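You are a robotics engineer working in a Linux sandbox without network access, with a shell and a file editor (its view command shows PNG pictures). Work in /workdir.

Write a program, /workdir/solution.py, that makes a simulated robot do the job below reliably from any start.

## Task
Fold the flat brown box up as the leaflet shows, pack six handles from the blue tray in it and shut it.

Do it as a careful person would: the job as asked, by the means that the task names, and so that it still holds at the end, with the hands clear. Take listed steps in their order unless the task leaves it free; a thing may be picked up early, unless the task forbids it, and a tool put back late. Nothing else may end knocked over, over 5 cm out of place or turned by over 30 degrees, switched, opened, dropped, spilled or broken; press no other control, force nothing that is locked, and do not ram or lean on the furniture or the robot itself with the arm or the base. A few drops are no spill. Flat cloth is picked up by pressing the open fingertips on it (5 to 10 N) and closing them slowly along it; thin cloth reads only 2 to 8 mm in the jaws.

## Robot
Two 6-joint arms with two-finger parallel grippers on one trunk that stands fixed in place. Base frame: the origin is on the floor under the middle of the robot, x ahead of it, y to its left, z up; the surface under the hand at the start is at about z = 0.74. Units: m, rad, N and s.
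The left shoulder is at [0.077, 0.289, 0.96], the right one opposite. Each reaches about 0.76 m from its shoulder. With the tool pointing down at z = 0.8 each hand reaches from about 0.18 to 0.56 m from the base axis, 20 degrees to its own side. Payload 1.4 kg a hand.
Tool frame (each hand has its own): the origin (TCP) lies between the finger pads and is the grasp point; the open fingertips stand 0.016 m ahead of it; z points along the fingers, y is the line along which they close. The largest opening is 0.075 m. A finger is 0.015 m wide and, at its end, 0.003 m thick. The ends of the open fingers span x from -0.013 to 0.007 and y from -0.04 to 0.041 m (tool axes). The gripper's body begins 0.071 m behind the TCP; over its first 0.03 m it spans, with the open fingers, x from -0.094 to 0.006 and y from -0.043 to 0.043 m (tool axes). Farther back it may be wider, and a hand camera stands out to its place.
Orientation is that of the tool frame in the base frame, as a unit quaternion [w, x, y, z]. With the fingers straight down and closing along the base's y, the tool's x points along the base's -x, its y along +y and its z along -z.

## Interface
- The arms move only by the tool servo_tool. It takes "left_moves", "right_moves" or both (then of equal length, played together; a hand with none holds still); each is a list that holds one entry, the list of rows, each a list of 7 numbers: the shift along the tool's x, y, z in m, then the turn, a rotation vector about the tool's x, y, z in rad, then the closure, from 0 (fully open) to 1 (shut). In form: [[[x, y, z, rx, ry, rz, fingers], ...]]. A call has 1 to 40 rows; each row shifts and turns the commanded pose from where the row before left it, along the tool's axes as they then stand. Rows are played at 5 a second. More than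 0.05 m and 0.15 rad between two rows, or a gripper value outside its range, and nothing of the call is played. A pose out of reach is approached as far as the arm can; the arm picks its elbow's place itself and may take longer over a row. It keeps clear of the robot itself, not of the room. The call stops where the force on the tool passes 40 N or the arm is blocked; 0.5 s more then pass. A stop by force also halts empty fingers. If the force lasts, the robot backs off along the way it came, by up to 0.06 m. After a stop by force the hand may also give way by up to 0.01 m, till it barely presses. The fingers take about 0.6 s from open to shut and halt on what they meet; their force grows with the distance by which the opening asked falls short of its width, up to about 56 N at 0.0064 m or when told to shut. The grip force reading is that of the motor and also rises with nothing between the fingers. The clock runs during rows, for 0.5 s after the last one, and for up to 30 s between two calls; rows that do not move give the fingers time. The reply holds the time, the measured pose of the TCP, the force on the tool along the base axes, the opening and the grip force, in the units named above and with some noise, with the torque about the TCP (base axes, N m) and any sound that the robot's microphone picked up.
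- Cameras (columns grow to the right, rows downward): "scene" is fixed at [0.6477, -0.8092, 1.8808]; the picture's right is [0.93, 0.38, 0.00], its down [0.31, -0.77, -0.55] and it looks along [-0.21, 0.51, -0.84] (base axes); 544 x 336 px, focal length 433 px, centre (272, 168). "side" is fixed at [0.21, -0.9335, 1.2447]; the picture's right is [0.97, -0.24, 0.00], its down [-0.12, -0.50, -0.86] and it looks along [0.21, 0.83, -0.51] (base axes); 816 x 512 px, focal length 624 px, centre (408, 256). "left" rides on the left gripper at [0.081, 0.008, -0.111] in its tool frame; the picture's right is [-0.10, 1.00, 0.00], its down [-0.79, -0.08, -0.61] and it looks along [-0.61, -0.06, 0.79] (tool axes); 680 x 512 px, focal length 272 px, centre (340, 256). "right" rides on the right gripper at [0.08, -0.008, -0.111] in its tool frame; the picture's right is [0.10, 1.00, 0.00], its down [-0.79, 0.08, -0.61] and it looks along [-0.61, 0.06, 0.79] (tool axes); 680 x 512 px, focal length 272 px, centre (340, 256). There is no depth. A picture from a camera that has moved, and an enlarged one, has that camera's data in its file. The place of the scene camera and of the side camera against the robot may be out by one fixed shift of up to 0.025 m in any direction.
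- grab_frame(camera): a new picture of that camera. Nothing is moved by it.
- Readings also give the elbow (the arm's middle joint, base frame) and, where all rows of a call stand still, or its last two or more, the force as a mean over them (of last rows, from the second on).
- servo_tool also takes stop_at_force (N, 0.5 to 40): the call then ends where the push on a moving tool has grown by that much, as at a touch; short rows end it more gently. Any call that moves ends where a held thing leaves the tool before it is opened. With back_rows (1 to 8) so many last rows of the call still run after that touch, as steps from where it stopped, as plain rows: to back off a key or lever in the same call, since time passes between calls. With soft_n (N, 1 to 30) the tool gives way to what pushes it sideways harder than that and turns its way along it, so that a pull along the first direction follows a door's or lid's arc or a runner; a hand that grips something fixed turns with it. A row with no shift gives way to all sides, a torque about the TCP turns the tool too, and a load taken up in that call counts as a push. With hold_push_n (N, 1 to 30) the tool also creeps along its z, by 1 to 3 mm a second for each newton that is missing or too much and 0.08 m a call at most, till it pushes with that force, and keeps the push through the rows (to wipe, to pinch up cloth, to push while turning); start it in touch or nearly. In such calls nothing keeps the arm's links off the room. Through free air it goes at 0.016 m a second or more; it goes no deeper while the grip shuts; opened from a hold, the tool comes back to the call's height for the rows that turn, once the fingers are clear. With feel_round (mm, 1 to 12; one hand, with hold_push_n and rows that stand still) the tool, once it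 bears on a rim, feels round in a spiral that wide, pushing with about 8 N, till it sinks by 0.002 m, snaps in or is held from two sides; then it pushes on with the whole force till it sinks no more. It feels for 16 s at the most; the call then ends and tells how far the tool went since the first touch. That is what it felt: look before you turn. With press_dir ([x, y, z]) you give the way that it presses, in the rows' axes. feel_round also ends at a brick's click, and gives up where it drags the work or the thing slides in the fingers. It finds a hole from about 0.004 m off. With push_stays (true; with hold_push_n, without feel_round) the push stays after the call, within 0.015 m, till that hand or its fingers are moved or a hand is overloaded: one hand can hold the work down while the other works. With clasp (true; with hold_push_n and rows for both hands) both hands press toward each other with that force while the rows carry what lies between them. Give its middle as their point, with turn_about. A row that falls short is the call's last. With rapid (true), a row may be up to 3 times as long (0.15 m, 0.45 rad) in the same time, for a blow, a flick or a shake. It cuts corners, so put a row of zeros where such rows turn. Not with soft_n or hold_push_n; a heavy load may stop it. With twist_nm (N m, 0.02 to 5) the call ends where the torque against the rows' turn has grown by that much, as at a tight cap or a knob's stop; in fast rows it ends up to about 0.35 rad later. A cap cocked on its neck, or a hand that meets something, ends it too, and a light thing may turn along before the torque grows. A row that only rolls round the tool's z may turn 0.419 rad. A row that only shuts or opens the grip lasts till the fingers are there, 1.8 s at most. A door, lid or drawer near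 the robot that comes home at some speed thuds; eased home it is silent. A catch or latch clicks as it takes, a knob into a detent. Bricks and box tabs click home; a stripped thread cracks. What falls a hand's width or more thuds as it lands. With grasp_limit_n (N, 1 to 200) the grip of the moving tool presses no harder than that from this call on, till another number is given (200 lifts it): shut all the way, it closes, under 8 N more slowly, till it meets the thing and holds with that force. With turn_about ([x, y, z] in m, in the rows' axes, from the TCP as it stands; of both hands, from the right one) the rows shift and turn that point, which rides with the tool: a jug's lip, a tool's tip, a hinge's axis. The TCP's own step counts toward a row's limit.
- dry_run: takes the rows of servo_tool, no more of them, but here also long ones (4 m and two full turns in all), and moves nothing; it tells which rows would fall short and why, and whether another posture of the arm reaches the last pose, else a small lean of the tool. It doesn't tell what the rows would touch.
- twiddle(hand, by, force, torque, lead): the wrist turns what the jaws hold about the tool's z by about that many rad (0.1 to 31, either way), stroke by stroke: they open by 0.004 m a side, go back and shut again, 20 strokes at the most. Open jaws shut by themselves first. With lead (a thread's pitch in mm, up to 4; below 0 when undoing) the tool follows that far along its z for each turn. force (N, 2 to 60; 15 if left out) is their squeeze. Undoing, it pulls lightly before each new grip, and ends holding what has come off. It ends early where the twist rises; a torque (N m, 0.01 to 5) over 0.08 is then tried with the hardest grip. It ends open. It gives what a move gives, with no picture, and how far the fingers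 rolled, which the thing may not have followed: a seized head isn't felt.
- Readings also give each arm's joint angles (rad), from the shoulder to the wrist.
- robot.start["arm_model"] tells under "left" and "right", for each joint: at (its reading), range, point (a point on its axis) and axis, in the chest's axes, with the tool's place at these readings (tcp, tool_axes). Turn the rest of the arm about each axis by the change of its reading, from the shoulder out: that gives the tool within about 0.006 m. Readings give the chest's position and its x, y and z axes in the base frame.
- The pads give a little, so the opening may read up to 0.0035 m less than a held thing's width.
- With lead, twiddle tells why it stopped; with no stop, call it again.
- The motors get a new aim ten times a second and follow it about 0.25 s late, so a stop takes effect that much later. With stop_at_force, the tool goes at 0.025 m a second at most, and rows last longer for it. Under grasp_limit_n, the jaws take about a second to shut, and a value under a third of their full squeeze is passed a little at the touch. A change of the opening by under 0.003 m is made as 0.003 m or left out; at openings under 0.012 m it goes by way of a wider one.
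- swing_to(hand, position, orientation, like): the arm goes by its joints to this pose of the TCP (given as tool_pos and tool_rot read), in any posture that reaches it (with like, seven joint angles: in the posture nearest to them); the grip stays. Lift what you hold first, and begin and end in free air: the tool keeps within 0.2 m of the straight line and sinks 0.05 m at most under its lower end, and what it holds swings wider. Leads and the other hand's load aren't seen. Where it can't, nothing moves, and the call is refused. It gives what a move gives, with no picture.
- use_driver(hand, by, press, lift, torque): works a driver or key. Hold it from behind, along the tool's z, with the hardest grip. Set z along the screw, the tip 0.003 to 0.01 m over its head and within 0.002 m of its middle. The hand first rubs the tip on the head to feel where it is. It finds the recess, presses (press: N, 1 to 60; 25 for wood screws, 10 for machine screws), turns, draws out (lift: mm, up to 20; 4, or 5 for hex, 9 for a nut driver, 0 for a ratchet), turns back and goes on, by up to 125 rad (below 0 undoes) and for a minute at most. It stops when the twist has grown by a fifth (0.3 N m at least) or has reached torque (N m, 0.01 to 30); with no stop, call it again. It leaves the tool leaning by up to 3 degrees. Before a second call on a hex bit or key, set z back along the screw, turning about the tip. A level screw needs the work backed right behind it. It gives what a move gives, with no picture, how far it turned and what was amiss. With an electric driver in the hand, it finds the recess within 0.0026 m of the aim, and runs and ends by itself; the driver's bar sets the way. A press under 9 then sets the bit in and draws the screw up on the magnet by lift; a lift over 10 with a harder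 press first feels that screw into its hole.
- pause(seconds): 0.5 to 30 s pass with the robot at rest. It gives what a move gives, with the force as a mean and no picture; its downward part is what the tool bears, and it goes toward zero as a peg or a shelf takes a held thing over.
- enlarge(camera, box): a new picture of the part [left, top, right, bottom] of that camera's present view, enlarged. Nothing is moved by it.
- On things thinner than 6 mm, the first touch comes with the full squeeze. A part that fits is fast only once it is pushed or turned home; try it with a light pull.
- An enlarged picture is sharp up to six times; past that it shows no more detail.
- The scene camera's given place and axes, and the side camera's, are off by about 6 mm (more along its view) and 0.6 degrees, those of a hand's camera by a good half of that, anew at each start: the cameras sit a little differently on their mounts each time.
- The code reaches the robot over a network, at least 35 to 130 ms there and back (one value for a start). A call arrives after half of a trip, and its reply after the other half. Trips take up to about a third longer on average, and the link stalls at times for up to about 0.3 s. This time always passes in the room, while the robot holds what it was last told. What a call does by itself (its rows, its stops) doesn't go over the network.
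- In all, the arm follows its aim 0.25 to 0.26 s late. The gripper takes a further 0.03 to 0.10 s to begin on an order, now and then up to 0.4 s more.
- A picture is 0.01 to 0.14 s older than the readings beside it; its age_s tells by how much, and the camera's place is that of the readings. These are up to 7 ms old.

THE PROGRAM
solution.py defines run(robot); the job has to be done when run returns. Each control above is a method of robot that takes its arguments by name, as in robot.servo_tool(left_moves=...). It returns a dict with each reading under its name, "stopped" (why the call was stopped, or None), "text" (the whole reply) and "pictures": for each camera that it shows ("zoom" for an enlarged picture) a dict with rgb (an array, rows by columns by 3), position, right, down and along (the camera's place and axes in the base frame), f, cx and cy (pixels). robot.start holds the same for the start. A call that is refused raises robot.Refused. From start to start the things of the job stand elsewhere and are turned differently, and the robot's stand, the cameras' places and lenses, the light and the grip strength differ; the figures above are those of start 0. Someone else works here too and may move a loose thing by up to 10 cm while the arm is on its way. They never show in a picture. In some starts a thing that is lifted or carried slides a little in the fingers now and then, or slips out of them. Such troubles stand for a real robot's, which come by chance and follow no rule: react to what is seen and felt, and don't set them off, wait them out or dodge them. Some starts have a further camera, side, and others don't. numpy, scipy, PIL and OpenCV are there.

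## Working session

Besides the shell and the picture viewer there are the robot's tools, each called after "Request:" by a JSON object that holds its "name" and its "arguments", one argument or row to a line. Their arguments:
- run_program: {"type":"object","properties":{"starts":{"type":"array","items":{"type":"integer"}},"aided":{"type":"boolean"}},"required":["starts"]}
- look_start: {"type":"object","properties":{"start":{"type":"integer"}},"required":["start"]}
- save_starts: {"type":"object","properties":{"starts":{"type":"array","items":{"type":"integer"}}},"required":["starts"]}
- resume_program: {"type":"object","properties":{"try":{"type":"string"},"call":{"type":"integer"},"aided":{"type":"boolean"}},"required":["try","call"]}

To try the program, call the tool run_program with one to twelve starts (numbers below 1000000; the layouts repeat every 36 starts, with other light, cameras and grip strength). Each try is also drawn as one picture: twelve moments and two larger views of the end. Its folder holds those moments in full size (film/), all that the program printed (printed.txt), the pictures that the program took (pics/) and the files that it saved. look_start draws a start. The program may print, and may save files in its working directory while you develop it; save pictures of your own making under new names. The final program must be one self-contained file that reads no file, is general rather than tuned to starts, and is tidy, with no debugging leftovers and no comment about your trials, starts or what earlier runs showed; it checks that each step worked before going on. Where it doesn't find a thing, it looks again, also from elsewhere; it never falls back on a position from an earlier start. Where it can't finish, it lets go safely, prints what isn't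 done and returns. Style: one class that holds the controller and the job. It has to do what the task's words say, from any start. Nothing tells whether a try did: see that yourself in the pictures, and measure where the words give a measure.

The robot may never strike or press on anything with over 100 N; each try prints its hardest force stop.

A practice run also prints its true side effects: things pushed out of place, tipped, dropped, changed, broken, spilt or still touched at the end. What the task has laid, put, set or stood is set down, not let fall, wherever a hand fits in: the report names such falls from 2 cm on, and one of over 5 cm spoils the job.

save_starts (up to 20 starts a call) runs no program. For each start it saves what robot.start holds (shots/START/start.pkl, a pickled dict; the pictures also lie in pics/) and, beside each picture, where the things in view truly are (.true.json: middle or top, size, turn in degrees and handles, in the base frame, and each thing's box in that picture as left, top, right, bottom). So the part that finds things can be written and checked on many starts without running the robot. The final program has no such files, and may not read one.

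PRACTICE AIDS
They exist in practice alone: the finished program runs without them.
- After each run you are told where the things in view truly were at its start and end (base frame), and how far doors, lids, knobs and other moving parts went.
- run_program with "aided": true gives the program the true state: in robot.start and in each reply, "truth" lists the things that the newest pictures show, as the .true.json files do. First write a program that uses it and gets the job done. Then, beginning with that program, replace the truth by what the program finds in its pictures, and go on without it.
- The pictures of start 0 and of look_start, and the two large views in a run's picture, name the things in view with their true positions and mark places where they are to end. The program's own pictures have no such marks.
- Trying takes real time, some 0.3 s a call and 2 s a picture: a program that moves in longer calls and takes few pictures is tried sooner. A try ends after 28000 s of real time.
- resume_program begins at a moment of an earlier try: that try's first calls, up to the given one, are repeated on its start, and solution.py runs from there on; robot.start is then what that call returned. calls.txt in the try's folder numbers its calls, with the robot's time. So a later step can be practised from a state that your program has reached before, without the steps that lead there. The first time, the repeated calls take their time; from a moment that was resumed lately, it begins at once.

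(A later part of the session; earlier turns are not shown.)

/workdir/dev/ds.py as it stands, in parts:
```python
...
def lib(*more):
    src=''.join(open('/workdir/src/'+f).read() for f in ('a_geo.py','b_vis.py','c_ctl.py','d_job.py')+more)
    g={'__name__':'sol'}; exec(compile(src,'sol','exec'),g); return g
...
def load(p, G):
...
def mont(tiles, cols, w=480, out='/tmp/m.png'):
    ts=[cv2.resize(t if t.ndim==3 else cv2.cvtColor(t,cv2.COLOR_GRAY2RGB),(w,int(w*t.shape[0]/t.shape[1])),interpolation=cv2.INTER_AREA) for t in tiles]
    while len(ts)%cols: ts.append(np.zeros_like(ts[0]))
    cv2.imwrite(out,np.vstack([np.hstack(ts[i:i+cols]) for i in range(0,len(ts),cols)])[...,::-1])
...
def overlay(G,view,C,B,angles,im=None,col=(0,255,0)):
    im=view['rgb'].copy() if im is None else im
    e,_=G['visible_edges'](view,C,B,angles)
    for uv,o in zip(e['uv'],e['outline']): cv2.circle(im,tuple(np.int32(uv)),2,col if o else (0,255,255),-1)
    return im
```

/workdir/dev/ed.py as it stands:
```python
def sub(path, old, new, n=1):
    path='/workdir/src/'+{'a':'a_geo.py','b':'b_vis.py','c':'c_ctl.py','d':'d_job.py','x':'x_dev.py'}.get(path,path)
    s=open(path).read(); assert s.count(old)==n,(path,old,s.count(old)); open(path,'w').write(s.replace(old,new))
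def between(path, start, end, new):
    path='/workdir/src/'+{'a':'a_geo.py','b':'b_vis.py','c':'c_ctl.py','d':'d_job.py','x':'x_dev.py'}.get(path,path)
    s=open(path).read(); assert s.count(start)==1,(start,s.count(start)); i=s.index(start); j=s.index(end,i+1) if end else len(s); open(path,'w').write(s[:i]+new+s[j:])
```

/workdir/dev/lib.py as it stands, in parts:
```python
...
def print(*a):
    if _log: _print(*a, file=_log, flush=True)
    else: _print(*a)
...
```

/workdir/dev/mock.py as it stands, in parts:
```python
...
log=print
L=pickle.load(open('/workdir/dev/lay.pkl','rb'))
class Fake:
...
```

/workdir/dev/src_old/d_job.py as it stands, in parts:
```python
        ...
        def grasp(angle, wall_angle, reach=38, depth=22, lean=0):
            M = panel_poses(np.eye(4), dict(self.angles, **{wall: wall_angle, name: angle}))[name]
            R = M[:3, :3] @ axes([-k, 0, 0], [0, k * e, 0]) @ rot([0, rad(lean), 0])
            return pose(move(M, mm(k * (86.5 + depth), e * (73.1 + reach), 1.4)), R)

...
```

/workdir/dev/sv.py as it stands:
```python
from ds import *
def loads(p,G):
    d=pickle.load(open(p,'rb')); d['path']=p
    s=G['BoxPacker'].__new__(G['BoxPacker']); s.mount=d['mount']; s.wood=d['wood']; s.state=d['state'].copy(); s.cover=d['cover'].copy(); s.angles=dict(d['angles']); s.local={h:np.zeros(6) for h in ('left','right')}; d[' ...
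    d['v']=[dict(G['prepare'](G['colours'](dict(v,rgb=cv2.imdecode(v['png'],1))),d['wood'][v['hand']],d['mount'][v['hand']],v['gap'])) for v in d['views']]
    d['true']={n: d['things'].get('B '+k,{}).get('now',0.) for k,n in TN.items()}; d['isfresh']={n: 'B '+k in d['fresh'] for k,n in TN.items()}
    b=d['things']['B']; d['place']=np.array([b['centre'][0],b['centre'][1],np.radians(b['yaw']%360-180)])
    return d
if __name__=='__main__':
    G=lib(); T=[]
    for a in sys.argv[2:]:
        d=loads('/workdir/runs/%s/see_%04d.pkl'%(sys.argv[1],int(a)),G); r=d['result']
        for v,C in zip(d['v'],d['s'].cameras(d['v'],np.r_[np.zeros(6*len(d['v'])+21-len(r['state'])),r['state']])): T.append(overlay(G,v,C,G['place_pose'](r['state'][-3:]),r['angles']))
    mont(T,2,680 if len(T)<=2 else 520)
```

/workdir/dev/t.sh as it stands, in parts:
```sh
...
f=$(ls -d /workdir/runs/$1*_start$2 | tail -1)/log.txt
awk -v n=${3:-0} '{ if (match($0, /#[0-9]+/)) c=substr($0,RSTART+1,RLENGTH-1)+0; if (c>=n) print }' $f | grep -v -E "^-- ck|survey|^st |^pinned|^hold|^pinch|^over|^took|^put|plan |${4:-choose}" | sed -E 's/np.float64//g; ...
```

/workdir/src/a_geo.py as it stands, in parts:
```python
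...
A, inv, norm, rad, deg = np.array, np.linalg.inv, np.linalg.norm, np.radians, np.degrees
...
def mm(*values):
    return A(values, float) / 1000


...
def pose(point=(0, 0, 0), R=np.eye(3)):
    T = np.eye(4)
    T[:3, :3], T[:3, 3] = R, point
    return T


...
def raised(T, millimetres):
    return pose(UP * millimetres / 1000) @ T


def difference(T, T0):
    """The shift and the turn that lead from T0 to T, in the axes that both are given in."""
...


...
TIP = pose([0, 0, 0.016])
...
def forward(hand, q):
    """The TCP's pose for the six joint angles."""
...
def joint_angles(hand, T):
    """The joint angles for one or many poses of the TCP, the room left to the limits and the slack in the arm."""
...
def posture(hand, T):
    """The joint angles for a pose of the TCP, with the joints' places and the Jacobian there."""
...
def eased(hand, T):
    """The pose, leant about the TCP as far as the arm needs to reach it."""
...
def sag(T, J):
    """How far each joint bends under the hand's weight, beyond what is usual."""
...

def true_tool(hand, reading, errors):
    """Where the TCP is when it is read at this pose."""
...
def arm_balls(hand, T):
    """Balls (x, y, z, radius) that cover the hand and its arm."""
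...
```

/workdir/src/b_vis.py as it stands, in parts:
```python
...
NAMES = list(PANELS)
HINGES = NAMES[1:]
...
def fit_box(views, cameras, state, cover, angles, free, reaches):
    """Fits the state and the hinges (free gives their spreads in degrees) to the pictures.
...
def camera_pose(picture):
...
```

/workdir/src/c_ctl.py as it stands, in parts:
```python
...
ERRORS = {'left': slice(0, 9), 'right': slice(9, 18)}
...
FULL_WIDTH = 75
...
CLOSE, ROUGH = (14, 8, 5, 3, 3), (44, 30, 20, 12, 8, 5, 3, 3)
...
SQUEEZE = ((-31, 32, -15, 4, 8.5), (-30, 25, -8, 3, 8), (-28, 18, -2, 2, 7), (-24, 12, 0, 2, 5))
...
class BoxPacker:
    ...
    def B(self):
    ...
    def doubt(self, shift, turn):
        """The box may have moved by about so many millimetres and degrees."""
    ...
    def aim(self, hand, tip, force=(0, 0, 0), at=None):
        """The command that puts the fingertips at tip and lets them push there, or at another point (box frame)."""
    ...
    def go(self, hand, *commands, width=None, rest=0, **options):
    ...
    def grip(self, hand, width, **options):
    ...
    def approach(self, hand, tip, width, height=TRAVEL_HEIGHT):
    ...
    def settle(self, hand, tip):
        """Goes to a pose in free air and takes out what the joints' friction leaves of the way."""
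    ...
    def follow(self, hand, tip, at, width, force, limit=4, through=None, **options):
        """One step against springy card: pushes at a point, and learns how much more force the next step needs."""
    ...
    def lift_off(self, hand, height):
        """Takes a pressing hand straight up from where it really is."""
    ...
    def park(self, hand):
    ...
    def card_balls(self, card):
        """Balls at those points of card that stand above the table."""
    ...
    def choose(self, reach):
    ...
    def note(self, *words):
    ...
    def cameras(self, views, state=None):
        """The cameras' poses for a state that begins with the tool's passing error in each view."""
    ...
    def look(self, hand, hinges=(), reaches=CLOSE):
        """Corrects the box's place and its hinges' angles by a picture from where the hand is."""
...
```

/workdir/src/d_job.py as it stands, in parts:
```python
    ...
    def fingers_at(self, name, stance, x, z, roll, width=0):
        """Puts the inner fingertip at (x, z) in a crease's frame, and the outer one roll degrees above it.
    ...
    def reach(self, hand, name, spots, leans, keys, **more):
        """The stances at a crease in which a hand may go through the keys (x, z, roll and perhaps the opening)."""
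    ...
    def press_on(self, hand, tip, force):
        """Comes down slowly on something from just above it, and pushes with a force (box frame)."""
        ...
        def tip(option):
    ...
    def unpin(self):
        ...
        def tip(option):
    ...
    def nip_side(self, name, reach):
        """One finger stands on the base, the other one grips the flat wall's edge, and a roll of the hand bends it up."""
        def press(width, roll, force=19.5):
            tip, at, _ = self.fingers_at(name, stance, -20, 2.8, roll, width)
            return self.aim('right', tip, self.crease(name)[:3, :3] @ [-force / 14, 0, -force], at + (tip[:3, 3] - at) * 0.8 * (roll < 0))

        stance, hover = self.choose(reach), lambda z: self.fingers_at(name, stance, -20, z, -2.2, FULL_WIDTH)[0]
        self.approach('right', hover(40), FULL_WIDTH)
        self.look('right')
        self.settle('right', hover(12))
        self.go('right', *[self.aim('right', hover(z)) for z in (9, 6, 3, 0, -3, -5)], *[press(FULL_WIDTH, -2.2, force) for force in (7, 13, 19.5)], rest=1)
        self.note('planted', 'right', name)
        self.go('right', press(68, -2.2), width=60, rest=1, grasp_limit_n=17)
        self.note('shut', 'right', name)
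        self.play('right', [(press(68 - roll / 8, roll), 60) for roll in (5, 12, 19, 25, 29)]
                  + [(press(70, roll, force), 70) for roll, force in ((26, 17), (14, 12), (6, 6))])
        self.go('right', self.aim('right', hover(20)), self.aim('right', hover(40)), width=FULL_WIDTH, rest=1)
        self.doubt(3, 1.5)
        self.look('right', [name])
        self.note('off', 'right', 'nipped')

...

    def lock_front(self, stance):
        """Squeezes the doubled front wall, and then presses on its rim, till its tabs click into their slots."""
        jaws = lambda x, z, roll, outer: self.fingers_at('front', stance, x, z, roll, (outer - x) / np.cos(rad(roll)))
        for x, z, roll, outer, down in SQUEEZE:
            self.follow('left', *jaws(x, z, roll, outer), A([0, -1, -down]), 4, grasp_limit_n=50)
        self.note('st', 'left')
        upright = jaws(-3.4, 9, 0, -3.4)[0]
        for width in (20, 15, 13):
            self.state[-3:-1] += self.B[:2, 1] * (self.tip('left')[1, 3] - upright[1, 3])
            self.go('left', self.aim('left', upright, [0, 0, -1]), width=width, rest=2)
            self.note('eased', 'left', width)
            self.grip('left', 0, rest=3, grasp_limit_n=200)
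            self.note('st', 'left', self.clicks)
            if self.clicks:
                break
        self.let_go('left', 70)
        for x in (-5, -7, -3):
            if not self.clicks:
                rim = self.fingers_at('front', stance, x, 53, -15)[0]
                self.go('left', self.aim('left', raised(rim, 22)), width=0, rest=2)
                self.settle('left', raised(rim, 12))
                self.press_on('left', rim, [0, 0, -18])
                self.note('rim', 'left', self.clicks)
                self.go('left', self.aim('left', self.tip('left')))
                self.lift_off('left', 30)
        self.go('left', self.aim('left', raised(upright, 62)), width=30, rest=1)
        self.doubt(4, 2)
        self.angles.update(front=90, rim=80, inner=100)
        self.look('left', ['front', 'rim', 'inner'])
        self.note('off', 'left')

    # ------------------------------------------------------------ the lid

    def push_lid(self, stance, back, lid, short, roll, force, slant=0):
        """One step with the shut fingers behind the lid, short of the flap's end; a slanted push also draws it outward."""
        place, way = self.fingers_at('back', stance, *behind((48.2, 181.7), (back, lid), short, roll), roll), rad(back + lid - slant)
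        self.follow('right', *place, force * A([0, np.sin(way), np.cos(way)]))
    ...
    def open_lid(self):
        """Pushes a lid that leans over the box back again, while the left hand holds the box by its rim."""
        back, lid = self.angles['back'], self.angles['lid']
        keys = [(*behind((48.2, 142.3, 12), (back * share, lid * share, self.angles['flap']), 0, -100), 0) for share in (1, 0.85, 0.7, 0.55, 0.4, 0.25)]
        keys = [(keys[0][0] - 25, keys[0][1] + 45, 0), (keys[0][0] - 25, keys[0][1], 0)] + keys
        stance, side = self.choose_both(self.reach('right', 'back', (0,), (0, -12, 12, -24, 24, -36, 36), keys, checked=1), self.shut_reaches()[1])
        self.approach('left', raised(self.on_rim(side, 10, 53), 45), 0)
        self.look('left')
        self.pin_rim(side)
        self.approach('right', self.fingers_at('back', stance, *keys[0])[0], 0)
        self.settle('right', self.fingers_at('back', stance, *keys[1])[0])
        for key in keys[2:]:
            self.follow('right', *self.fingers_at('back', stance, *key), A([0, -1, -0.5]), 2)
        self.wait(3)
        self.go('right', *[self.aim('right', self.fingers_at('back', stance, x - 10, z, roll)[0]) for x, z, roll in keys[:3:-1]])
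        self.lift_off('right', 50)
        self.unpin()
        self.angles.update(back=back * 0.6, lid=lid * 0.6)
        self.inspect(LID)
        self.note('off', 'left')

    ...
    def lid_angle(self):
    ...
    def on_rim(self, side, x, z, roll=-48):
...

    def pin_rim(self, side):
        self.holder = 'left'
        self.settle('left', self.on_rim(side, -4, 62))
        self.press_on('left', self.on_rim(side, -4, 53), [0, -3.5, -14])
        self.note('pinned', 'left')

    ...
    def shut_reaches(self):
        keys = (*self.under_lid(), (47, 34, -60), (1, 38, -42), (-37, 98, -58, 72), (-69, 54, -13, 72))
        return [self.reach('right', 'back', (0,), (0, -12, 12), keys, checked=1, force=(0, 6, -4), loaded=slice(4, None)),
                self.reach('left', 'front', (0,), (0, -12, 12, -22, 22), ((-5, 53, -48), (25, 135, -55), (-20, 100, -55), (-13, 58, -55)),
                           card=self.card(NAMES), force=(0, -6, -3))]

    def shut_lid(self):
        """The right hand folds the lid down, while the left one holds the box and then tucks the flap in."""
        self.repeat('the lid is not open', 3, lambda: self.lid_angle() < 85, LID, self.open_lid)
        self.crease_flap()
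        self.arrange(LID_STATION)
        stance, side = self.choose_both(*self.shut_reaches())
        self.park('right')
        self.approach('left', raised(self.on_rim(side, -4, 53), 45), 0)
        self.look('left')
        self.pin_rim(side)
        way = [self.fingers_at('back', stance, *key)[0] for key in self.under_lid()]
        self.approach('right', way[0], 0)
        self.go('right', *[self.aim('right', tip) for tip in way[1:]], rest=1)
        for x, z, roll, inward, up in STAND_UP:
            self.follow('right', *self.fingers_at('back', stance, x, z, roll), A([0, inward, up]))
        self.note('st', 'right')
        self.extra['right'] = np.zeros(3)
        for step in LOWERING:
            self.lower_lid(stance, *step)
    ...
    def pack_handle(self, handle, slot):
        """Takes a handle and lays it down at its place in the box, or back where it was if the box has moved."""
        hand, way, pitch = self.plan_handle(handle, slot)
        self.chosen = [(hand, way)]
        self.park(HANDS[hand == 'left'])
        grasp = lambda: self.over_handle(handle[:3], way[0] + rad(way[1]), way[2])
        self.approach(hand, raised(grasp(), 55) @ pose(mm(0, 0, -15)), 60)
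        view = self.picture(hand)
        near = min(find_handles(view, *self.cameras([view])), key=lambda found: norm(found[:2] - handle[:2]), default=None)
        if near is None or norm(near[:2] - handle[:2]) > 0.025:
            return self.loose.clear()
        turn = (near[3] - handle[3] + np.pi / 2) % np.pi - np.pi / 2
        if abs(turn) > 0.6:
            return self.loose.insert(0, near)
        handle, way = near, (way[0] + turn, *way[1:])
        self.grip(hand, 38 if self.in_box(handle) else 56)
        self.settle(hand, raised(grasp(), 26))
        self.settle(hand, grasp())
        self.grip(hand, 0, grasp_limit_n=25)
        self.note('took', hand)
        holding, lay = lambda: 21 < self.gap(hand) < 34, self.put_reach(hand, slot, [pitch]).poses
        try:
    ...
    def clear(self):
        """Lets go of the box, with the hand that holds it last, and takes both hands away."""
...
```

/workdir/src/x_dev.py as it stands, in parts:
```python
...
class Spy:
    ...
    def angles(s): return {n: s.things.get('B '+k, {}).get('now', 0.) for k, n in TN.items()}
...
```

```bash
cd /workdir; python3 - <<'E'
import sys; sys.path.insert(0,'/workdir/dev')
from ed import *
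between('d','    def lock_front(self, stance):','    # ------------------------------------------------------------ the lid','''    def lock_front(self, stance):
        """Squeezes the doubled front wall till its tabs stand over their slots; a slackening grip then draws them down into them."""
        jaws = lambda x, z, roll, outer: self.fingers_at('front', stance, x, z, roll, (outer - x) / np.cos(rad(roll)))
        for x, z, roll, outer, down in SQUEEZE:
            self.follow('left', *jaws(x, z, roll, outer), A([0, -1, -down]), 4, grasp_limit_n=50)
        self.note('st', 'left')
        for width, height, down in ((20, 9, 14), (14, 17, 17), (14, 17, 20)):
            upright = jaws(-3.4, height, 0, -3.4)[0]
            self.go('left', self.aim('left', self.centred(upright), [0, 0, -1]), width=width, rest=2)
            self.grip('left', 0, rest=3, grasp_limit_n=200)
            self.go('left', self.aim('left', self.centred(upright), [0, 0, -down]), rest=2)
            self.note('st', 'left', self.clicks)
            for limit in (18, 12, 8):
                self.grip('left', 0, rest=4, grasp_limit_n=limit)
                self.note('st', 'left', limit, self.clicks)
                if self.clicks:
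                    break
            if self.clicks:
                break
        self.go('left', self.aim('left', self.tip('left')), width=68, rest=1)
        self.lift_off('left', 70)
        self.doubt(4, 2)
        self.angles.update(front=90, rim=80, inner=100)
        self.look('left', ['front', 'rim', 'inner'])
        self.note('off', 'left')
        if not self.clicks and self.angles['front'] > 80:
            self.pin_rim(self.choose(self.rim_reach()), 19)
            self.note('rim', 'left', self.clicks)
            self.unpin()

    def centred(self, tip):
        """Takes the front wall to have gone along with the left hand, which was meant to be at this pose."""
        self.state[-3:-1] += self.B[:2, 1] * (self.tip('left')[1, 3] - tip[1, 3])
        return tip

''')
sub('d','''    def pin_rim(self, side):
        self.holder = 'left'
        self.settle('left', self.on_rim(side, -4, 62))
        self.press_on('left', self.on_rim(side, -4, 53), [0, -3.5, -14])
''','''    def rim_reach(self):
        return self.reach('left', 'front', (0,), (0, -12, 12, -22, 22), ((-5, 53, -48), (25, 135, -55), (-20, 100, -55), (-13, 58, -55)),
                          card=self.card(NAMES), force=(0, -6, -3))

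    def pin_rim(self, side, force=14):
        """Holds the box down by its front wall's rim, with the left hand's shut fingertips."""
        self.holder = 'left'
        self.approach('left', raised(self.on_rim(side, 4 if self.lid_angle() > 85 else -4, 53), 45), 0)
        self.look('left')
        self.settle('left', self.on_rim(side, -4, 62))
        self.press_on('left', self.on_rim(side, -4, 53), [0, -force / 4, -force])
''')
sub('d','''keys, checked=1), self.shut_reaches()[1])
        self.approach('left', raised(self.on_rim(side, 10, 53), 45), 0)
        self.look('left')
''','''keys, checked=1), self.rim_reach())
        self.park('right')
''')
sub('d','''        return [self.reach('right', 'back', (0,), (0, -12, 12), keys, checked=1, force=(0, 6, -4), loaded=slice(4, None)),
                self.reach('left', 'front', (0,), (0, -12, 12, -22, 22), ((-5, 53, -48), (25, 135, -55), (-20, 100, -55), (-13, 58, -55)),
                           card=self.card(NAMES), force=(0, -6, -3))]
''','''        return self.reach('right', 'back', (0,), (0, -12, 12), keys, checked=1, force=(0, 6, -4), loaded=slice(4, None)), self.rim_reach()
''')
sub('d','''        self.approach('left', raised(self.on_rim(side, -4, 53), 45), 0)
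        self.look('left')
        self.pin_rim(side)
''','''        self.pin_rim(side)
''')
sub('d',"self.on_rim(side, 4 if self.lid_angle() > 85 else -4, 53)","self.on_rim(side, 10 if self.lid_angle() > 85 else -4, 53)")
# the look after a nip
sub('d','''        self.go('right', self.aim('right', hover(20)), self.aim('right', hover(40)), width=FULL_WIDTH, rest=1)
''','''        aslant = self.fingers_at(name, stance, -75, 50, 12, FULL_WIDTH)[0]
        self.go('right', *[eased('right', self.aim('right', tip)) for tip in (hover(20), hover(40), aslant)], width=FULL_WIDTH, rest=1)
''')
# handles
sub('d',"self.approach(hand, raised(grasp(), 55) @ pose(mm(0, 0, -15)), 60)","self.approach(hand, raised(grasp(), 28) @ pose(mm(0, 0, -45)), 60)")
sub('d','''norm(near[:2] - handle[:2]) > 0.025:
            return self.loose.clear()''','''norm(near[:2] - handle[:2]) > 0.045:
            return self.loose.clear()''')
sub('d','''        if abs(turn) > 0.6:
''','''        if abs(turn) > 0.6 or norm(near[:2] - handle[:2]) > 0.025:
''')
E
cd dev; python3 sv.py 089_start6 12 401 468 630
```

```text
(no output)
```

View /tmp/m.png

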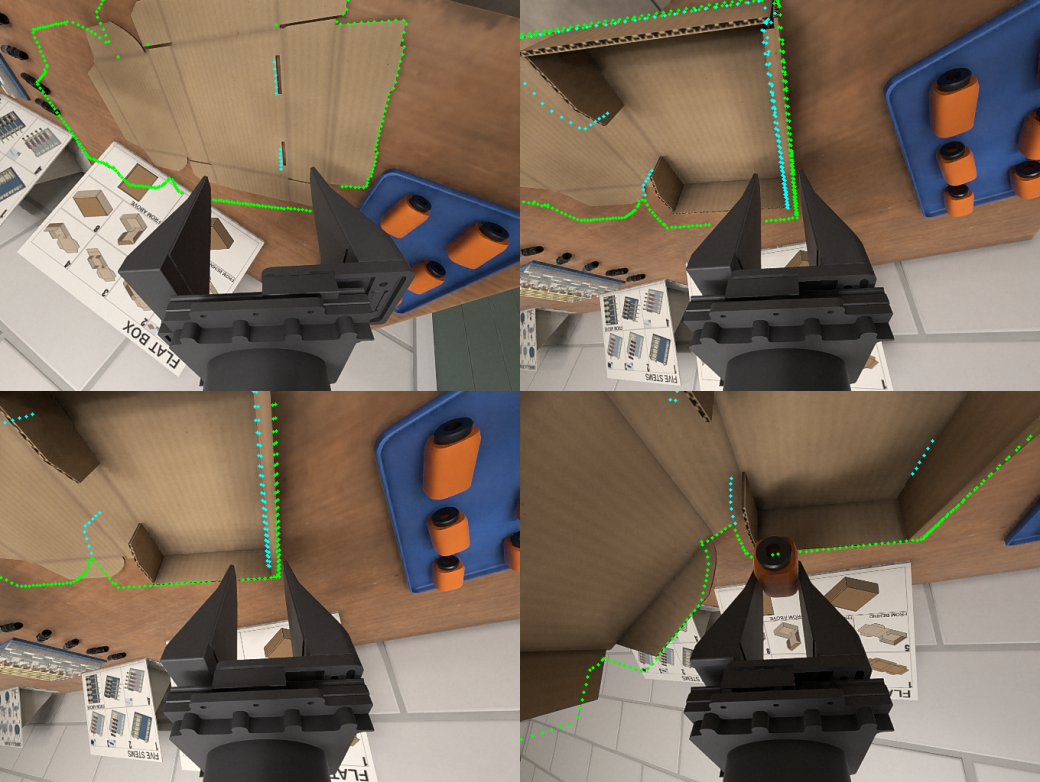

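```bash
cd /workdir/dev; cat > t_prior.py <<'E'
from sv import *
G=lib(); T=[]
run=sys.argv[1]
for p in sorted(glob.glob('/workdir/runs/%s/see_*.pkl'%run)):
    d=pickle.load(open(p,'rb')); r=d['result']; h=d['views'][-1]['hand']
    if h=='left' and len(sys.argv)<3:
        st=r['state']; print(p[-8:-4],'sh %.2f'%r['share'],'joint',np.round(np.degrees(st[-21:][:6]),1),'shift',np.round(st[-21:][6:9]*1000),'local',np.round(st[-27:-24]*1000,1),np.round(np.degrees(st[-24:-21]),1))
for a in sys.argv[2:]:
    d=loads('/workdir/runs/%s/see_%04d.pkl'%(run,int(a)),G)
    for v,C in zip(d['v'],d['s'].cameras(d['v'])): T.append(overlay(G,v,C,G['place_pose'](d['state'][-3:]),d['angles']))
if T: mont(T,2,520)
E
python3 t_prior.py 089_start6; python3 t_prior.py 089_start6 12 401 468 630
```

```text
0012 sh 0.42 joint [-0.  -1.5  2.4  2.4  2.9  1.5] shift [ 15. -42.  10.] local [ 0.  -0.1  0.1] [ 0.1  0.  -0. ]
0020 sh 0.96 joint [ 0.  -1.9  2.1 -6.1 -1.3 -0.1] shift [-14.  20.  -0.] local [0. 0. 0.] [-0.1 -0.1  0. ]
0022 sh 0.98 joint [ 0.1 -1.9  2.1 -6.  -1.6  0. ] shift [-13.  20.  -0.] local [0.2 0.3 0.1] [-0.1  0.1  0.1]
0043 sh 0.97 joint [-0.1 -1.8  1.9 -6.1 -1.6  0.1] shift [-18.  13.   0.] local [-0.9  0.6  0.6] [-0.1 -0.1 -0.3]
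0108 sh 0.92 joint [-0.1 -1.9  1.6 -5.5 -1.7  0.6] shift [-16.  12.  -2.] local [ 0.7 -0.4 -0.6] [ 0.1 -0.   0.1]
0144 sh 0.93 joint [ 0.3 -1.8  1.7 -5.6 -1.9  1.1] shift [-17.   9.  -1.] local [ 0.2 -0.6 -0.6] [0.3 0.1 0.1]
0186 sh 0.92 joint [ 0.5 -1.7  1.9 -5.6 -2.1  1.5] shift [-17.   7.   1.] local [ 0.2 -0.5 -0.5] [0.2 0.2 0.1]
0190 sh 0.90 joint [ 0.5 -1.9  1.3 -4.9 -2.   1.4] shift [-17.   7.  -3.] local [ 0.5 -0.3 -0.3] [0.1 0.  0.2]
0211 sh 0.84 joint [ 0.4 -1.8  1.1 -4.8 -2.   1.5] shift [-16.   7.  -3.] local [0.  0.1 0.1] [-0.  -0.2 -0.2]
0254 sh 0.95 joint [ 0.4 -1.9  1.  -4.7 -2.   1.5] shift [-16.   7.  -4.] local [ 0.5  0.6 -0. ] [-0.  -0.1 -0.1]
0274 sh 0.97 joint [ 0.4 -1.8  1.1 -4.7 -2.1  1.5] shift [-16.   7.  -4.] local [-0.4 -0.   0.8] [-0.3  0.2 -0.3]
0308 sh 0.89 joint [ 0.4 -1.8  0.9 -4.6 -2.2  1.5] shift [-15.   8.  -4.] local [ 0.7 -0.   0.5] [-0.2 -0.2  0.2]
0326 sh 0.71 joint [ 0.4 -1.8  0.9 -4.5 -2.2  1.5] shift [-15.   8.  -4.] local [ 0.1 -0.  -0.4] [-0.  -0.   0.1]
0356 sh 0.81 joint [ 0.5 -1.8  0.8 -4.4 -2.2  1.7] shift [-16.   7.  -5.] local [-0.8  0.2  0.5] [-0.2 -0.1 -0.2]
0401 sh 0.32 joint [ 0.5 -1.8  0.8 -4.4 -2.2  1.7] shift [-16.   7.  -5.] local [-0.  -0.   0.1] [-0. -0. -0.]
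0409 sh 0.82 joint [ 0.5 -1.8  0.8 -4.5 -2.2  1.7] shift [-16.   7.  -4.] local [ 0.4 -0.3 -0.1] [ 0.1 -0.3  0.4]
0423 sh 0.68 joint [ 0.4 -1.8  0.8 -4.5 -2.2  1.6] shift [-16.   8.  -4.] local [-0.  -0.2  0.3] [-0.2 -0.1 -0. ]
0454 sh 0.82 joint [ 0.4 -1.8  0.9 -4.6 -2.1  1.6] shift [-16.   7.  -4.] local [ 0.2 -0.4 -0.2] [ 0.2 -0.3  0.2]
0468 sh 0.37 joint [ 0.4 -1.8  0.9 -4.6 -2.2  1.6] shift [-16.   7.  -4.] local [ 0. -0.  0.] [-0.1  0.1  0. ]
0479 sh 0.83 joint [ 0.4 -1.7  0.9 -4.7 -2.1  1.6] shift [-16.   7.  -3.] local [ 0.2 -0.4 -0. ] [ 0.1 -0.2  0.2]
0493 sh 0.62 joint [ 0.4 -1.8  0.9 -4.7 -2.1  1.5] shift [-16.   7.  -4.] local [ 0.2 -0.2  0.2] [-0.2  0.  -0.1]
0531 sh 0.84 joint [ 0.4 -1.8  1.  -4.8 -2.1  1.5] shift [-16.   7.  -3.] local [ 0.2 -0.4 -0.1] [ 0.  -0.2  0.2]
0535 sh 0.80 joint [ 0.4 -1.7  1.  -4.8 -2.1  1.5] shift [-16.   8.  -3.] local [-0.  -0.  -0.5] [0.2 0.1 0. ]
0554 sh 0.65 joint [ 0.3 -1.7  0.9 -4.8 -2.1  1.4] shift [-16.   8.  -3.] local [-0.7  0.2  0.8] [ 0.  -0.3 -0.5]
0576 sh 0.85 joint [ 0.3 -1.7  0.8 -4.7 -2.1  1.4] shift [-17.   8.  -3.] local [-0.1  0.3  0.3] [ 0.1 -0.4 -0.3]
0596 sh 0.65 joint [ 0.3 -1.6  0.8 -4.7 -2.1  1.4] shift [-16.   9.  -3.] local [-0.7  0.4  0.8] [ 0.1  0.1 -0.4]
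0630 sh 0.31 joint [ 0.3 -1.7  0.8 -4.7 -2.   1.3] shift [-16.   9.  -3.] local [0.  0.  1.1] [ 0.1 -0.3 -0. ]
0645 sh 0.80 joint [ 0.3 -1.6  0.8 -4.8 -2.1  1.3] shift [-16.   9.  -3.] local [ 0.3 -0.3  0. ] [-0.1 -0.2  0.2]
0661 sh 0.33 joint [ 0.3 -1.7  0.8 -4.8 -2.   1.3] shift [-16.   9.  -3.] local [0.  0.  1.2] [ 0.1 -0.4  0. ]
0676 sh 0.80 joint [ 0.3 -1.6  0.8 -4.8 -2.   1.3] shift [-16.   9.  -2.] local [ 0.2 -0.5 -0.2] [-0.  -0.2  0. ]
0714 sh 0.83 joint [ 0.2 -1.6  0.8 -4.8 -2.   1.2] shift [-17.   9.  -3.] local [-0.5  0.3  0.3] [-0.1 -0.2 -0.1]
0737 sh 0.77 joint [ 0.2 -1.6  0.8 -4.8 -2.   1.2] shift [-17.   9.  -3.] local [-0.1 -0.1  0.3] [-0.1 -0.3 -0.1]
0766 sh 0.87 joint [ 0.2 -1.6  0.8 -4.8 -2.   1.2] shift [-17.   9.  -3.] local [-0.3  0.2  0.2] [-0.  -0.2 -0.1]
0787 sh 0.89 joint [ 0.2 -1.6  0.7 -4.8 -2.   1.2] shift [-17.   9.  -3.] local [-0.4  0.1 -0.9] [ 0.1 -0.   0. ]
0855 sh 0.83 joint [ 0.2 -1.6  0.8 -4.9 -2.   1.2] shift [-17.   9.  -3.] local [-0.4 -0.1 -0.2] [ 0.1 -0.  -0.1]
```

View /tmp/m.png

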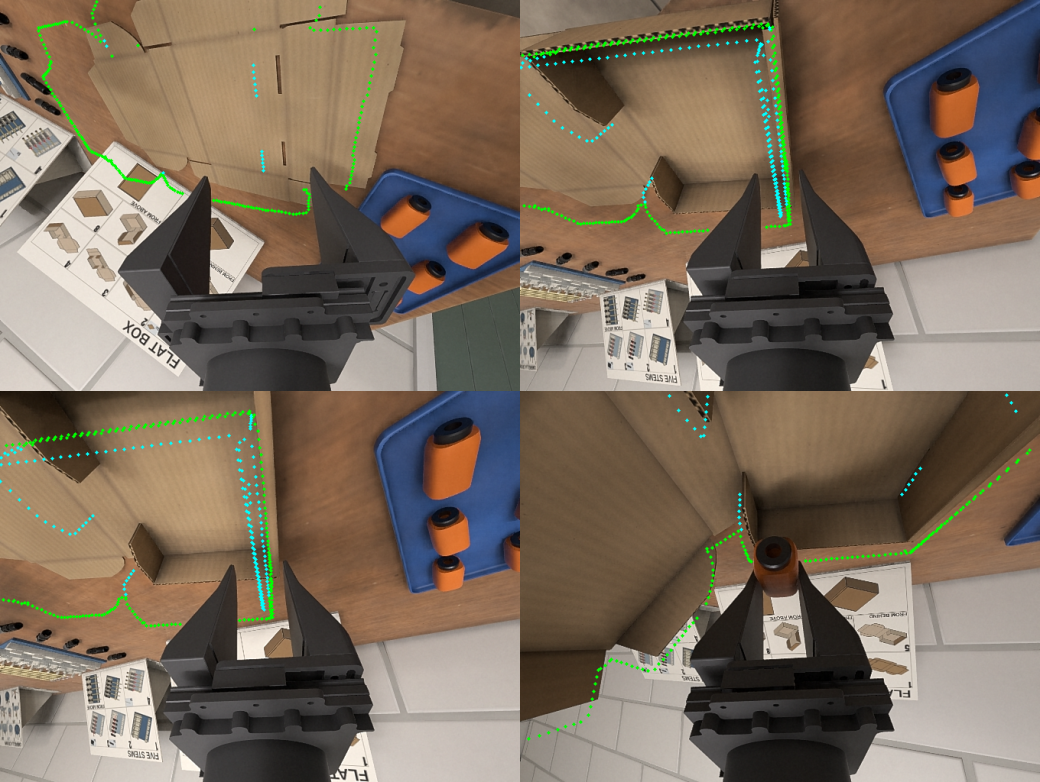

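```bash
cd /workdir/dev; cat > t_lag.py <<'E'
from sv import *
import json
G=lib(); globals().update(G)
for run in sys.argv[1:]:
    ref={}; out=[]
    for p in sorted(glob.glob('/workdir/runs/%s/see_*.pkl'%run)):
        d=pickle.load(open(p,'rb'))
        for v in d['views']:
            M=inv(v['tool'])@camera_pose(v); ref.setdefault(v['hand'],M); e=difference(M,ref[v['hand']])
            if norm(e[:3])>0.001 or norm(e[3:])>rad(0.3): out.append('%s%s %.1fmm %.1f° sh%.2f'%(p[-8:-4],v['hand'][0],norm(e[:3])*1000,deg(norm(e[3:])),d['result']['share']))
    print(run,out)
E
python3 t_lag.py 089_start{0,1,4,6,8,9,10,12,13}; cd ..; sed -n '/^46[0-9] /p' runs/089_start6/calls.txt; ls runs/089_start6/pics | sed -n 95,110p | tr '\n' ' '; cat $(ls runs/089_start6/pics/*_left.json | head -1) | head -c 900
```

```text
089_start0 ['0033r 1.0mm 0.1° sh0.97', '0191r 1.3mm 0.1° sh0.76', '0298r 1.0mm 0.1° sh0.74', '0683r 1.0mm 0.1° sh0.90']
089_start1 ['0007r 1.1mm 0.2° sh0.97', '0047r 1.0mm 0.2° sh0.97', '0051r 1.1mm 0.2° sh0.77', '0103r 1.2mm 0.2° sh0.93', '0209r 1.2mm 0.2° sh0.84', '0434r 1.3mm 0.3° sh0.68']
089_start4 ['0100r 1.0mm 0.2° sh0.82', '0377l 2.0mm 0.3° sh0.45', '0465r 1.0mm 0.1° sh0.76', '0521l 1.0mm 0.3° sh0.29', '0611l 2.7mm 0.3° sh0.39']
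089_start6 ['0007r 1.8mm 0.1° sh0.96', '0009r 1.2mm 0.1° sh0.99', '0034r 1.7mm 0.1° sh0.95', '0040r 1.3mm 0.1° sh0.94', '0047r 1.6mm 0.2° sh0.95', '0051r 1.2mm 0.1° sh0.88', '0065r 1.2mm 0.1° sh0.95', '0076r 1.2mm 0.2° sh0.92', '0087r 1.5mm 0.0° sh0.79', '0089r 1.7mm 0.2° sh0.90', '0096r 1.2mm 0.1° sh0.93', '0098r 1.3mm 0.2° sh0.88', '0105r 1.2mm 0.1° sh0.88', '0114r 1.0mm 0.1° sh0.95', '0118r 1.5mm 0.1° sh0.78', '0168r 1.4mm 0.1° sh0.79', '0195r 1.7mm 0.1° sh0.93', '0216r 1.2mm 0.1° sh0.86', '0239r 1.5mm 0.0° sh0.84', '0251r 1.2mm 0.2° sh0.75', '0260r 1.3mm 0.1° sh0.81', '0279r 1.2mm 0.2° sh0.73', '0303r 1.3mm 0.1° sh0.79', '0338r 1.2mm 0.1° sh0.80', '0356l 1.1mm 0.1° sh0.81', '0468l 3.3mm 0.8° sh0.37', '0582r 1.9mm 0.1° sh0.74', '0690r 1.2mm 0.2° sh0.73', '0701r 1.0mm 0.1° sh0.70']
089_start8 ['0007r 1.3mm 0.1° sh0.98', '0033r 1.0mm 0.1° sh0.97', '0045r 1.4mm 0.1° sh0.91', '0059r 1.0mm 0.0° sh0.92', '0070r 1.3mm 0.0° sh0.94', '0081r 1.4mm 0.1° sh0.89', '0147r 1.1mm 0.0° sh0.95', '0261r 1.1mm 0.1° sh0.76', '0270r 1.2mm 0.1° sh0.71', '0431r 1.1mm 0.1° sh0.83', '0442r 1.5mm 0.1° sh0.77', '0444r 1.0mm 0.1° sh0.83', '0616r 1.3mm 0.1° sh0.89', '0627r 1.2mm 0.1° sh0.83', '0636r 1.3mm 0.0° sh0.71']
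089_start9 ['0420r 1.3mm 0.1° sh0.76']
089_start10 ['0033r 1.1mm 0.3° sh0.96', '0045r 1.3mm 0.1° sh0.89', '0070r 1.2mm 0.3° sh0.95', '0081r 1.1mm 0.2° sh0.85', '0481r 1.3mm 0.2° sh0.77']
089_start12 ['0009r 1.2mm 0.1° sh0.94', '0047r 1.5mm 0.0° sh0.96', '0061r 1.3mm 0.2° sh0.95', '0085r 1.4mm 0.1° sh0.85', '0092r 1.5mm 0.1° sh0.87', '0094r 1.1mm 0.1° sh0.87', '0109r 1.7mm 0.1° sh0.95', '0115r 1.1mm 0.2° sh0.86', '0128r 1.4mm 0.1° sh0.90', '0135r 1.1mm 0.1° sh0.87', '0176r 1.2mm 0.1° sh0.83', '0219r 1.3mm 0.1° sh0.80', '0504r 1.1mm 0.1° sh0.80', '0586l 1.1mm 0.1° sh0.83', '0591r 1.3mm 0.1° sh0.77', '0730r 1.0mm 0.1° sh0.89']
089_start13 ['0009r 1.2mm 0.1° sh0.94', '0083r 1.1mm 0.1° sh0.85', '0085r 1.4mm 0.0° sh0.87', '0091r 1.0mm 0.1° sh0.87', '0099r 1.3mm 0.1° sh0.88', '0104r 1.3mm 0.1° sh0.69', '0118r 1.0mm 0.1° sh0.94', '0126r 1.0mm 0.0° sh0.96', '0163r 1.0mm 0.0° sh0.78', '0215r 1.2mm 0.1° sh0.78', '0225r 1.6mm 0.2° sh0.78', '0233r 1.2mm 0.2° sh0.83', '0273r 1.0mm 0.1° sh0.81', '0469r 1.3mm 0.1° sh0.74']
460 937.4 s servo_tool
461 937.5 s grab_frame
462 940.2 s servo_tool
463 940.3 s grab_frame
464 942.9 s servo_tool
465 950.9 s servo_tool
466 951.0 s grab_frame
467 955.3 s servo_tool
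468 955.4 s grab_frame
469 957.5 s servo_tool
246_right.json 246_right.png 249_left.json 249_left.png 255_right.json 255_right.png 268_right.json 268_right.png 270_right.json 270_right.png 272_right.json 272_right.png 274_right.json 274_right.png 276_left.json 276_left.png {"position": [0.2284, 0.5483, 1.0655], "right": [0.0934, 0.9956, 0.0126], "down": [0.788, -0.0816, 0.6102], "along": [0.6086, -0.0471, -0.7921], "f": 272.2, "cx": 340.0, "cy": 256.0, "age_s": 0.132}
```

```bash
cd /workdir/dev; cat > t_x.py <<'E'
from sv import *
G=lib(); globals().update(G)
for a in sys.argv[1:]:
    run,n=a.split('@'); d=loads('/workdir/runs/%s/see_%04d.pkl'%(run,int(n)),G); s=d['s']; v=d['views'][-1]; h=v['hand']
    T=true_tool(h,v['tool'],s.state[ERRORS[h]]); b=arm_balls(h,T); card=s.card_balls(s.card())
    c=(cdist(b[:,:3],card[:,:3])-card[:,3]).min(1)-b[:,3]
    print(a,h,'tip',np.round((inv(s.B)@T@TIP)[:3,3]*1000),'q',np.round(deg(posture(h,v['tool'])['q'])),'clear %.0f ball %d'%(c.min()*1000,c.argmin()),'tilt',d['things']['B']['tilt'],d['things']['B']['centre'],'B' in d['fresh'],{k:(round(s.angles[k]),d['true'][k]) for k in ('back','lid','far wing') if d['isfresh'][k]}, 'sag',np.round(deg(sag(T,posture(h,T)['J'])),1)[3:5])
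E
python3 t_x.py 089_start6@{356,401,423,468,493,630,661,714,737,766,855}; grep -E "plan " ../runs/089_start6/log.txt | sed 's/np.float64//g' | head -5 | cut -c1-130; for n in 401 423 468 630 661; do python3 - <<E
import pickle,glob,json
d=pickle.load(open('/workdir/runs/089_start6/see_%04d.pkl'%$n,'rb')); v=d['views'][-1]
for p in glob.glob('/workdir/runs/089_start6/pics/*_left.json'):
    j=json.load(open(p))
    if max(abs(a-b) for a,b in zip(j['position'],v['position']))<1e-4: print($n,p[-13:],j.get('age_s'))
E
done
```

```text
089_start6@356 left tip [ -8. 175.  87.] q [-18.  65.  46.  66. -39.   0.] clear 30 ball 0 tilt 0 [0.409, -0.117, 0.741] True {'back': (0, 0.0)} sag [-0.1  0.2]
089_start6@401 left tip [-9. 74. 69.] q [-43.  70.  29.  74.   5. -17.] clear 18 ball 0 tilt 0 [0.407, -0.13, 0.742] True {} sag [-0. -0.]
089_start6@423 left tip [ 2. 70. 81.] q [-44.  54.  60.  48.   9. -18.] clear 30 ball 0 tilt 0 [0.407, -0.13, 0.742] True {} sag [ 0.1 -0. ]
089_start6@468 left tip [-7. 72. 64.] q [-43.  76.  18.  79.   5. -17.] clear 14 ball 0 tilt 0 [0.409, -0.128, 0.742] True {} sag [-0. -0.]
089_start6@493 left tip [ 3. 71. 80.] q [-44.  54.  60.  47.   8. -17.] clear 29 ball 0 tilt 0 [0.409, -0.128, 0.742] True {} sag [ 0.1 -0. ]
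089_start6@630 left tip [ 42. -44.  74.] q [-55.  71.  31.  51.  19. -27.] clear 39 ball 0 tilt 0 [0.412, -0.126, 0.741] True {'back': (32, 32.5), 'lid': (19, 18.3), 'far wing': (88, 87.6)} sag [ 0.2 -0.1]
089_start6@661 left tip [ 40. -44.  71.] q [-54.  72.  30.  52.  19. -27.] clear 36 ball 0 tilt 0 [0.417, -0.119, 0.741] True {'back': (31, 32.3), 'lid': (19, 18.0), 'far wing': (88, 87.6)} sag [ 0.2 -0.1]
089_start6@714 left tip [ 42. -43.  73.] q [-54.  66.  42.  45.  18. -25.] clear 38 ball 0 tilt 0 [0.411, -0.116, 0.741] True {'back': (31, 31.9), 'lid': (19, 17.4), 'far wing': (88, 87.6)} sag [ 0.2 -0.1]
089_start6@737 left tip [41. 34. 71.] q [-47.  55.  63.  33.  14. -19.] clear 37 ball 0 tilt 0 [0.411, -0.116, 0.741] True {} sag [ 0.2 -0.1]
089_start6@766 left tip [41. -0. 81.] q [-50.  58.  54.  40.  16. -22.] clear 54 ball 0 tilt 0 [0.411, -0.116, 0.741] True {'back': (31, 31.9)} sag [ 0.2 -0.1]
089_start6@855 left tip [-35.  35.  74.] q [-49.  42.  86.  29.  13. -21.] clear 38 ball 0 tilt 0 [0.411, -0.116, 0.741] True {} sag [ 0.2 -0.1]
   plan  [0.497 0.15  0.757 0.024] (37, -40) ((0.25855946149050757), 'left', ((0.023598775598298788), 0, 35), 35)
   plan  [ 0.501  0.077  0.757 -0.187] (37, -40) ((0.26858210371939095), 'left', ((-0.1867993877991494), 0, 35), 35)
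   plan  [ 0.581  0.153  0.757 -0.062] (37, -40) (0.340540533039277, 'left', ((-0.0617993877991494), 0, 35), 35)
   plan  [ 0.586  0.084  0.757 -0.012] (37, 36) (0.3421700456513088, 'left', ((-0.011799387799149394), 0, 35), 35)
   plan  [0.673 0.162 0.757 0.053] (37, -2) ((0.09018564794399142), 'left', ((0.05280244880340243), -12, 35), 35)
401 449_left.json 0.127
423 473_left.json 0.107
468 519_left.json 0.127
630 687_left.json 0.118
661 719_left.json 0.116
```

```bash
cd /workdir/dev; cat > t_y.py <<'E'
from sv import *
G=lib(); globals().update(G); Ts=[]
for a in sys.argv[1:]:
    run,n=a.split('@'); d=loads('/workdir/runs/%s/see_%04d.pkl'%(run,int(n)),G); s=d['s']; v=d['v'][-1]; h=v['hand']
    q,room,slack=joint_angles(h,v['tool']); print(a,'slack %.1f'%(slack*1000),'roundtrip',np.round(difference(forward(h,q),v['tool'])*1000,1))
    best=None; s.cover[-3:,:]=0; s.cover[:,-3:]=0; s.cover[-3:,-3:]=np.eye(3)*1e-8
    for pitch in (-12,-8,-4,0,4,8):
      for sh in (-0.03,0,0.03):
        st=np.r_[s.B[:3,0]*sh,s.B[:3,1]*rad(pitch),s.state]; cov=np.zeros((27,27)); cov[:6,:6]=np.diag([0.01**2]*3+[rad(3)**2]*3); cov[6:,6:]=s.cover
        f=fit_box([v],lambda x:s.cameras([v],x),st,cov,s.angles,{k:0.5 for k in HINGES},ROUGH)
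        if best is None or f['good']>best['good']: best=f
    R=s.B[:3,:3].T; print('   sh %.2f'%best['share'],'local (box axes)',np.round(R@best['state'][:3]*1000),np.round(deg(R@best['state'][3:6]),1))
    Ts.append(overlay(G,v,s.cameras([v],best['state'])[0],s.B,best['angles']))
mont(Ts,3,450)
E
python3 t_y.py 089_start6@{401,468,630}
```

```text
089_start6@401 slack 4.5 roundtrip [ 0.  0.  0. -0. -0.  0.]
   sh 0.61 local (box axes) [ 3. -5. 13.] [-0.6 -4.7 -0.7]
089_start6@468 slack 0.3 roundtrip [ 0. -0. -0.  0.  0.  0.]
   sh 0.73 local (box axes) [26. -8. 27.] [-1.8 -4.7 -0.3]
089_start6@630 slack 5.6 roundtrip [ 0.  0.  0.  0.  0. -0.]
   sh 0.86 local (box axes) [-2. -2.  9.] [-0.8 -2.1 -0.6]
```

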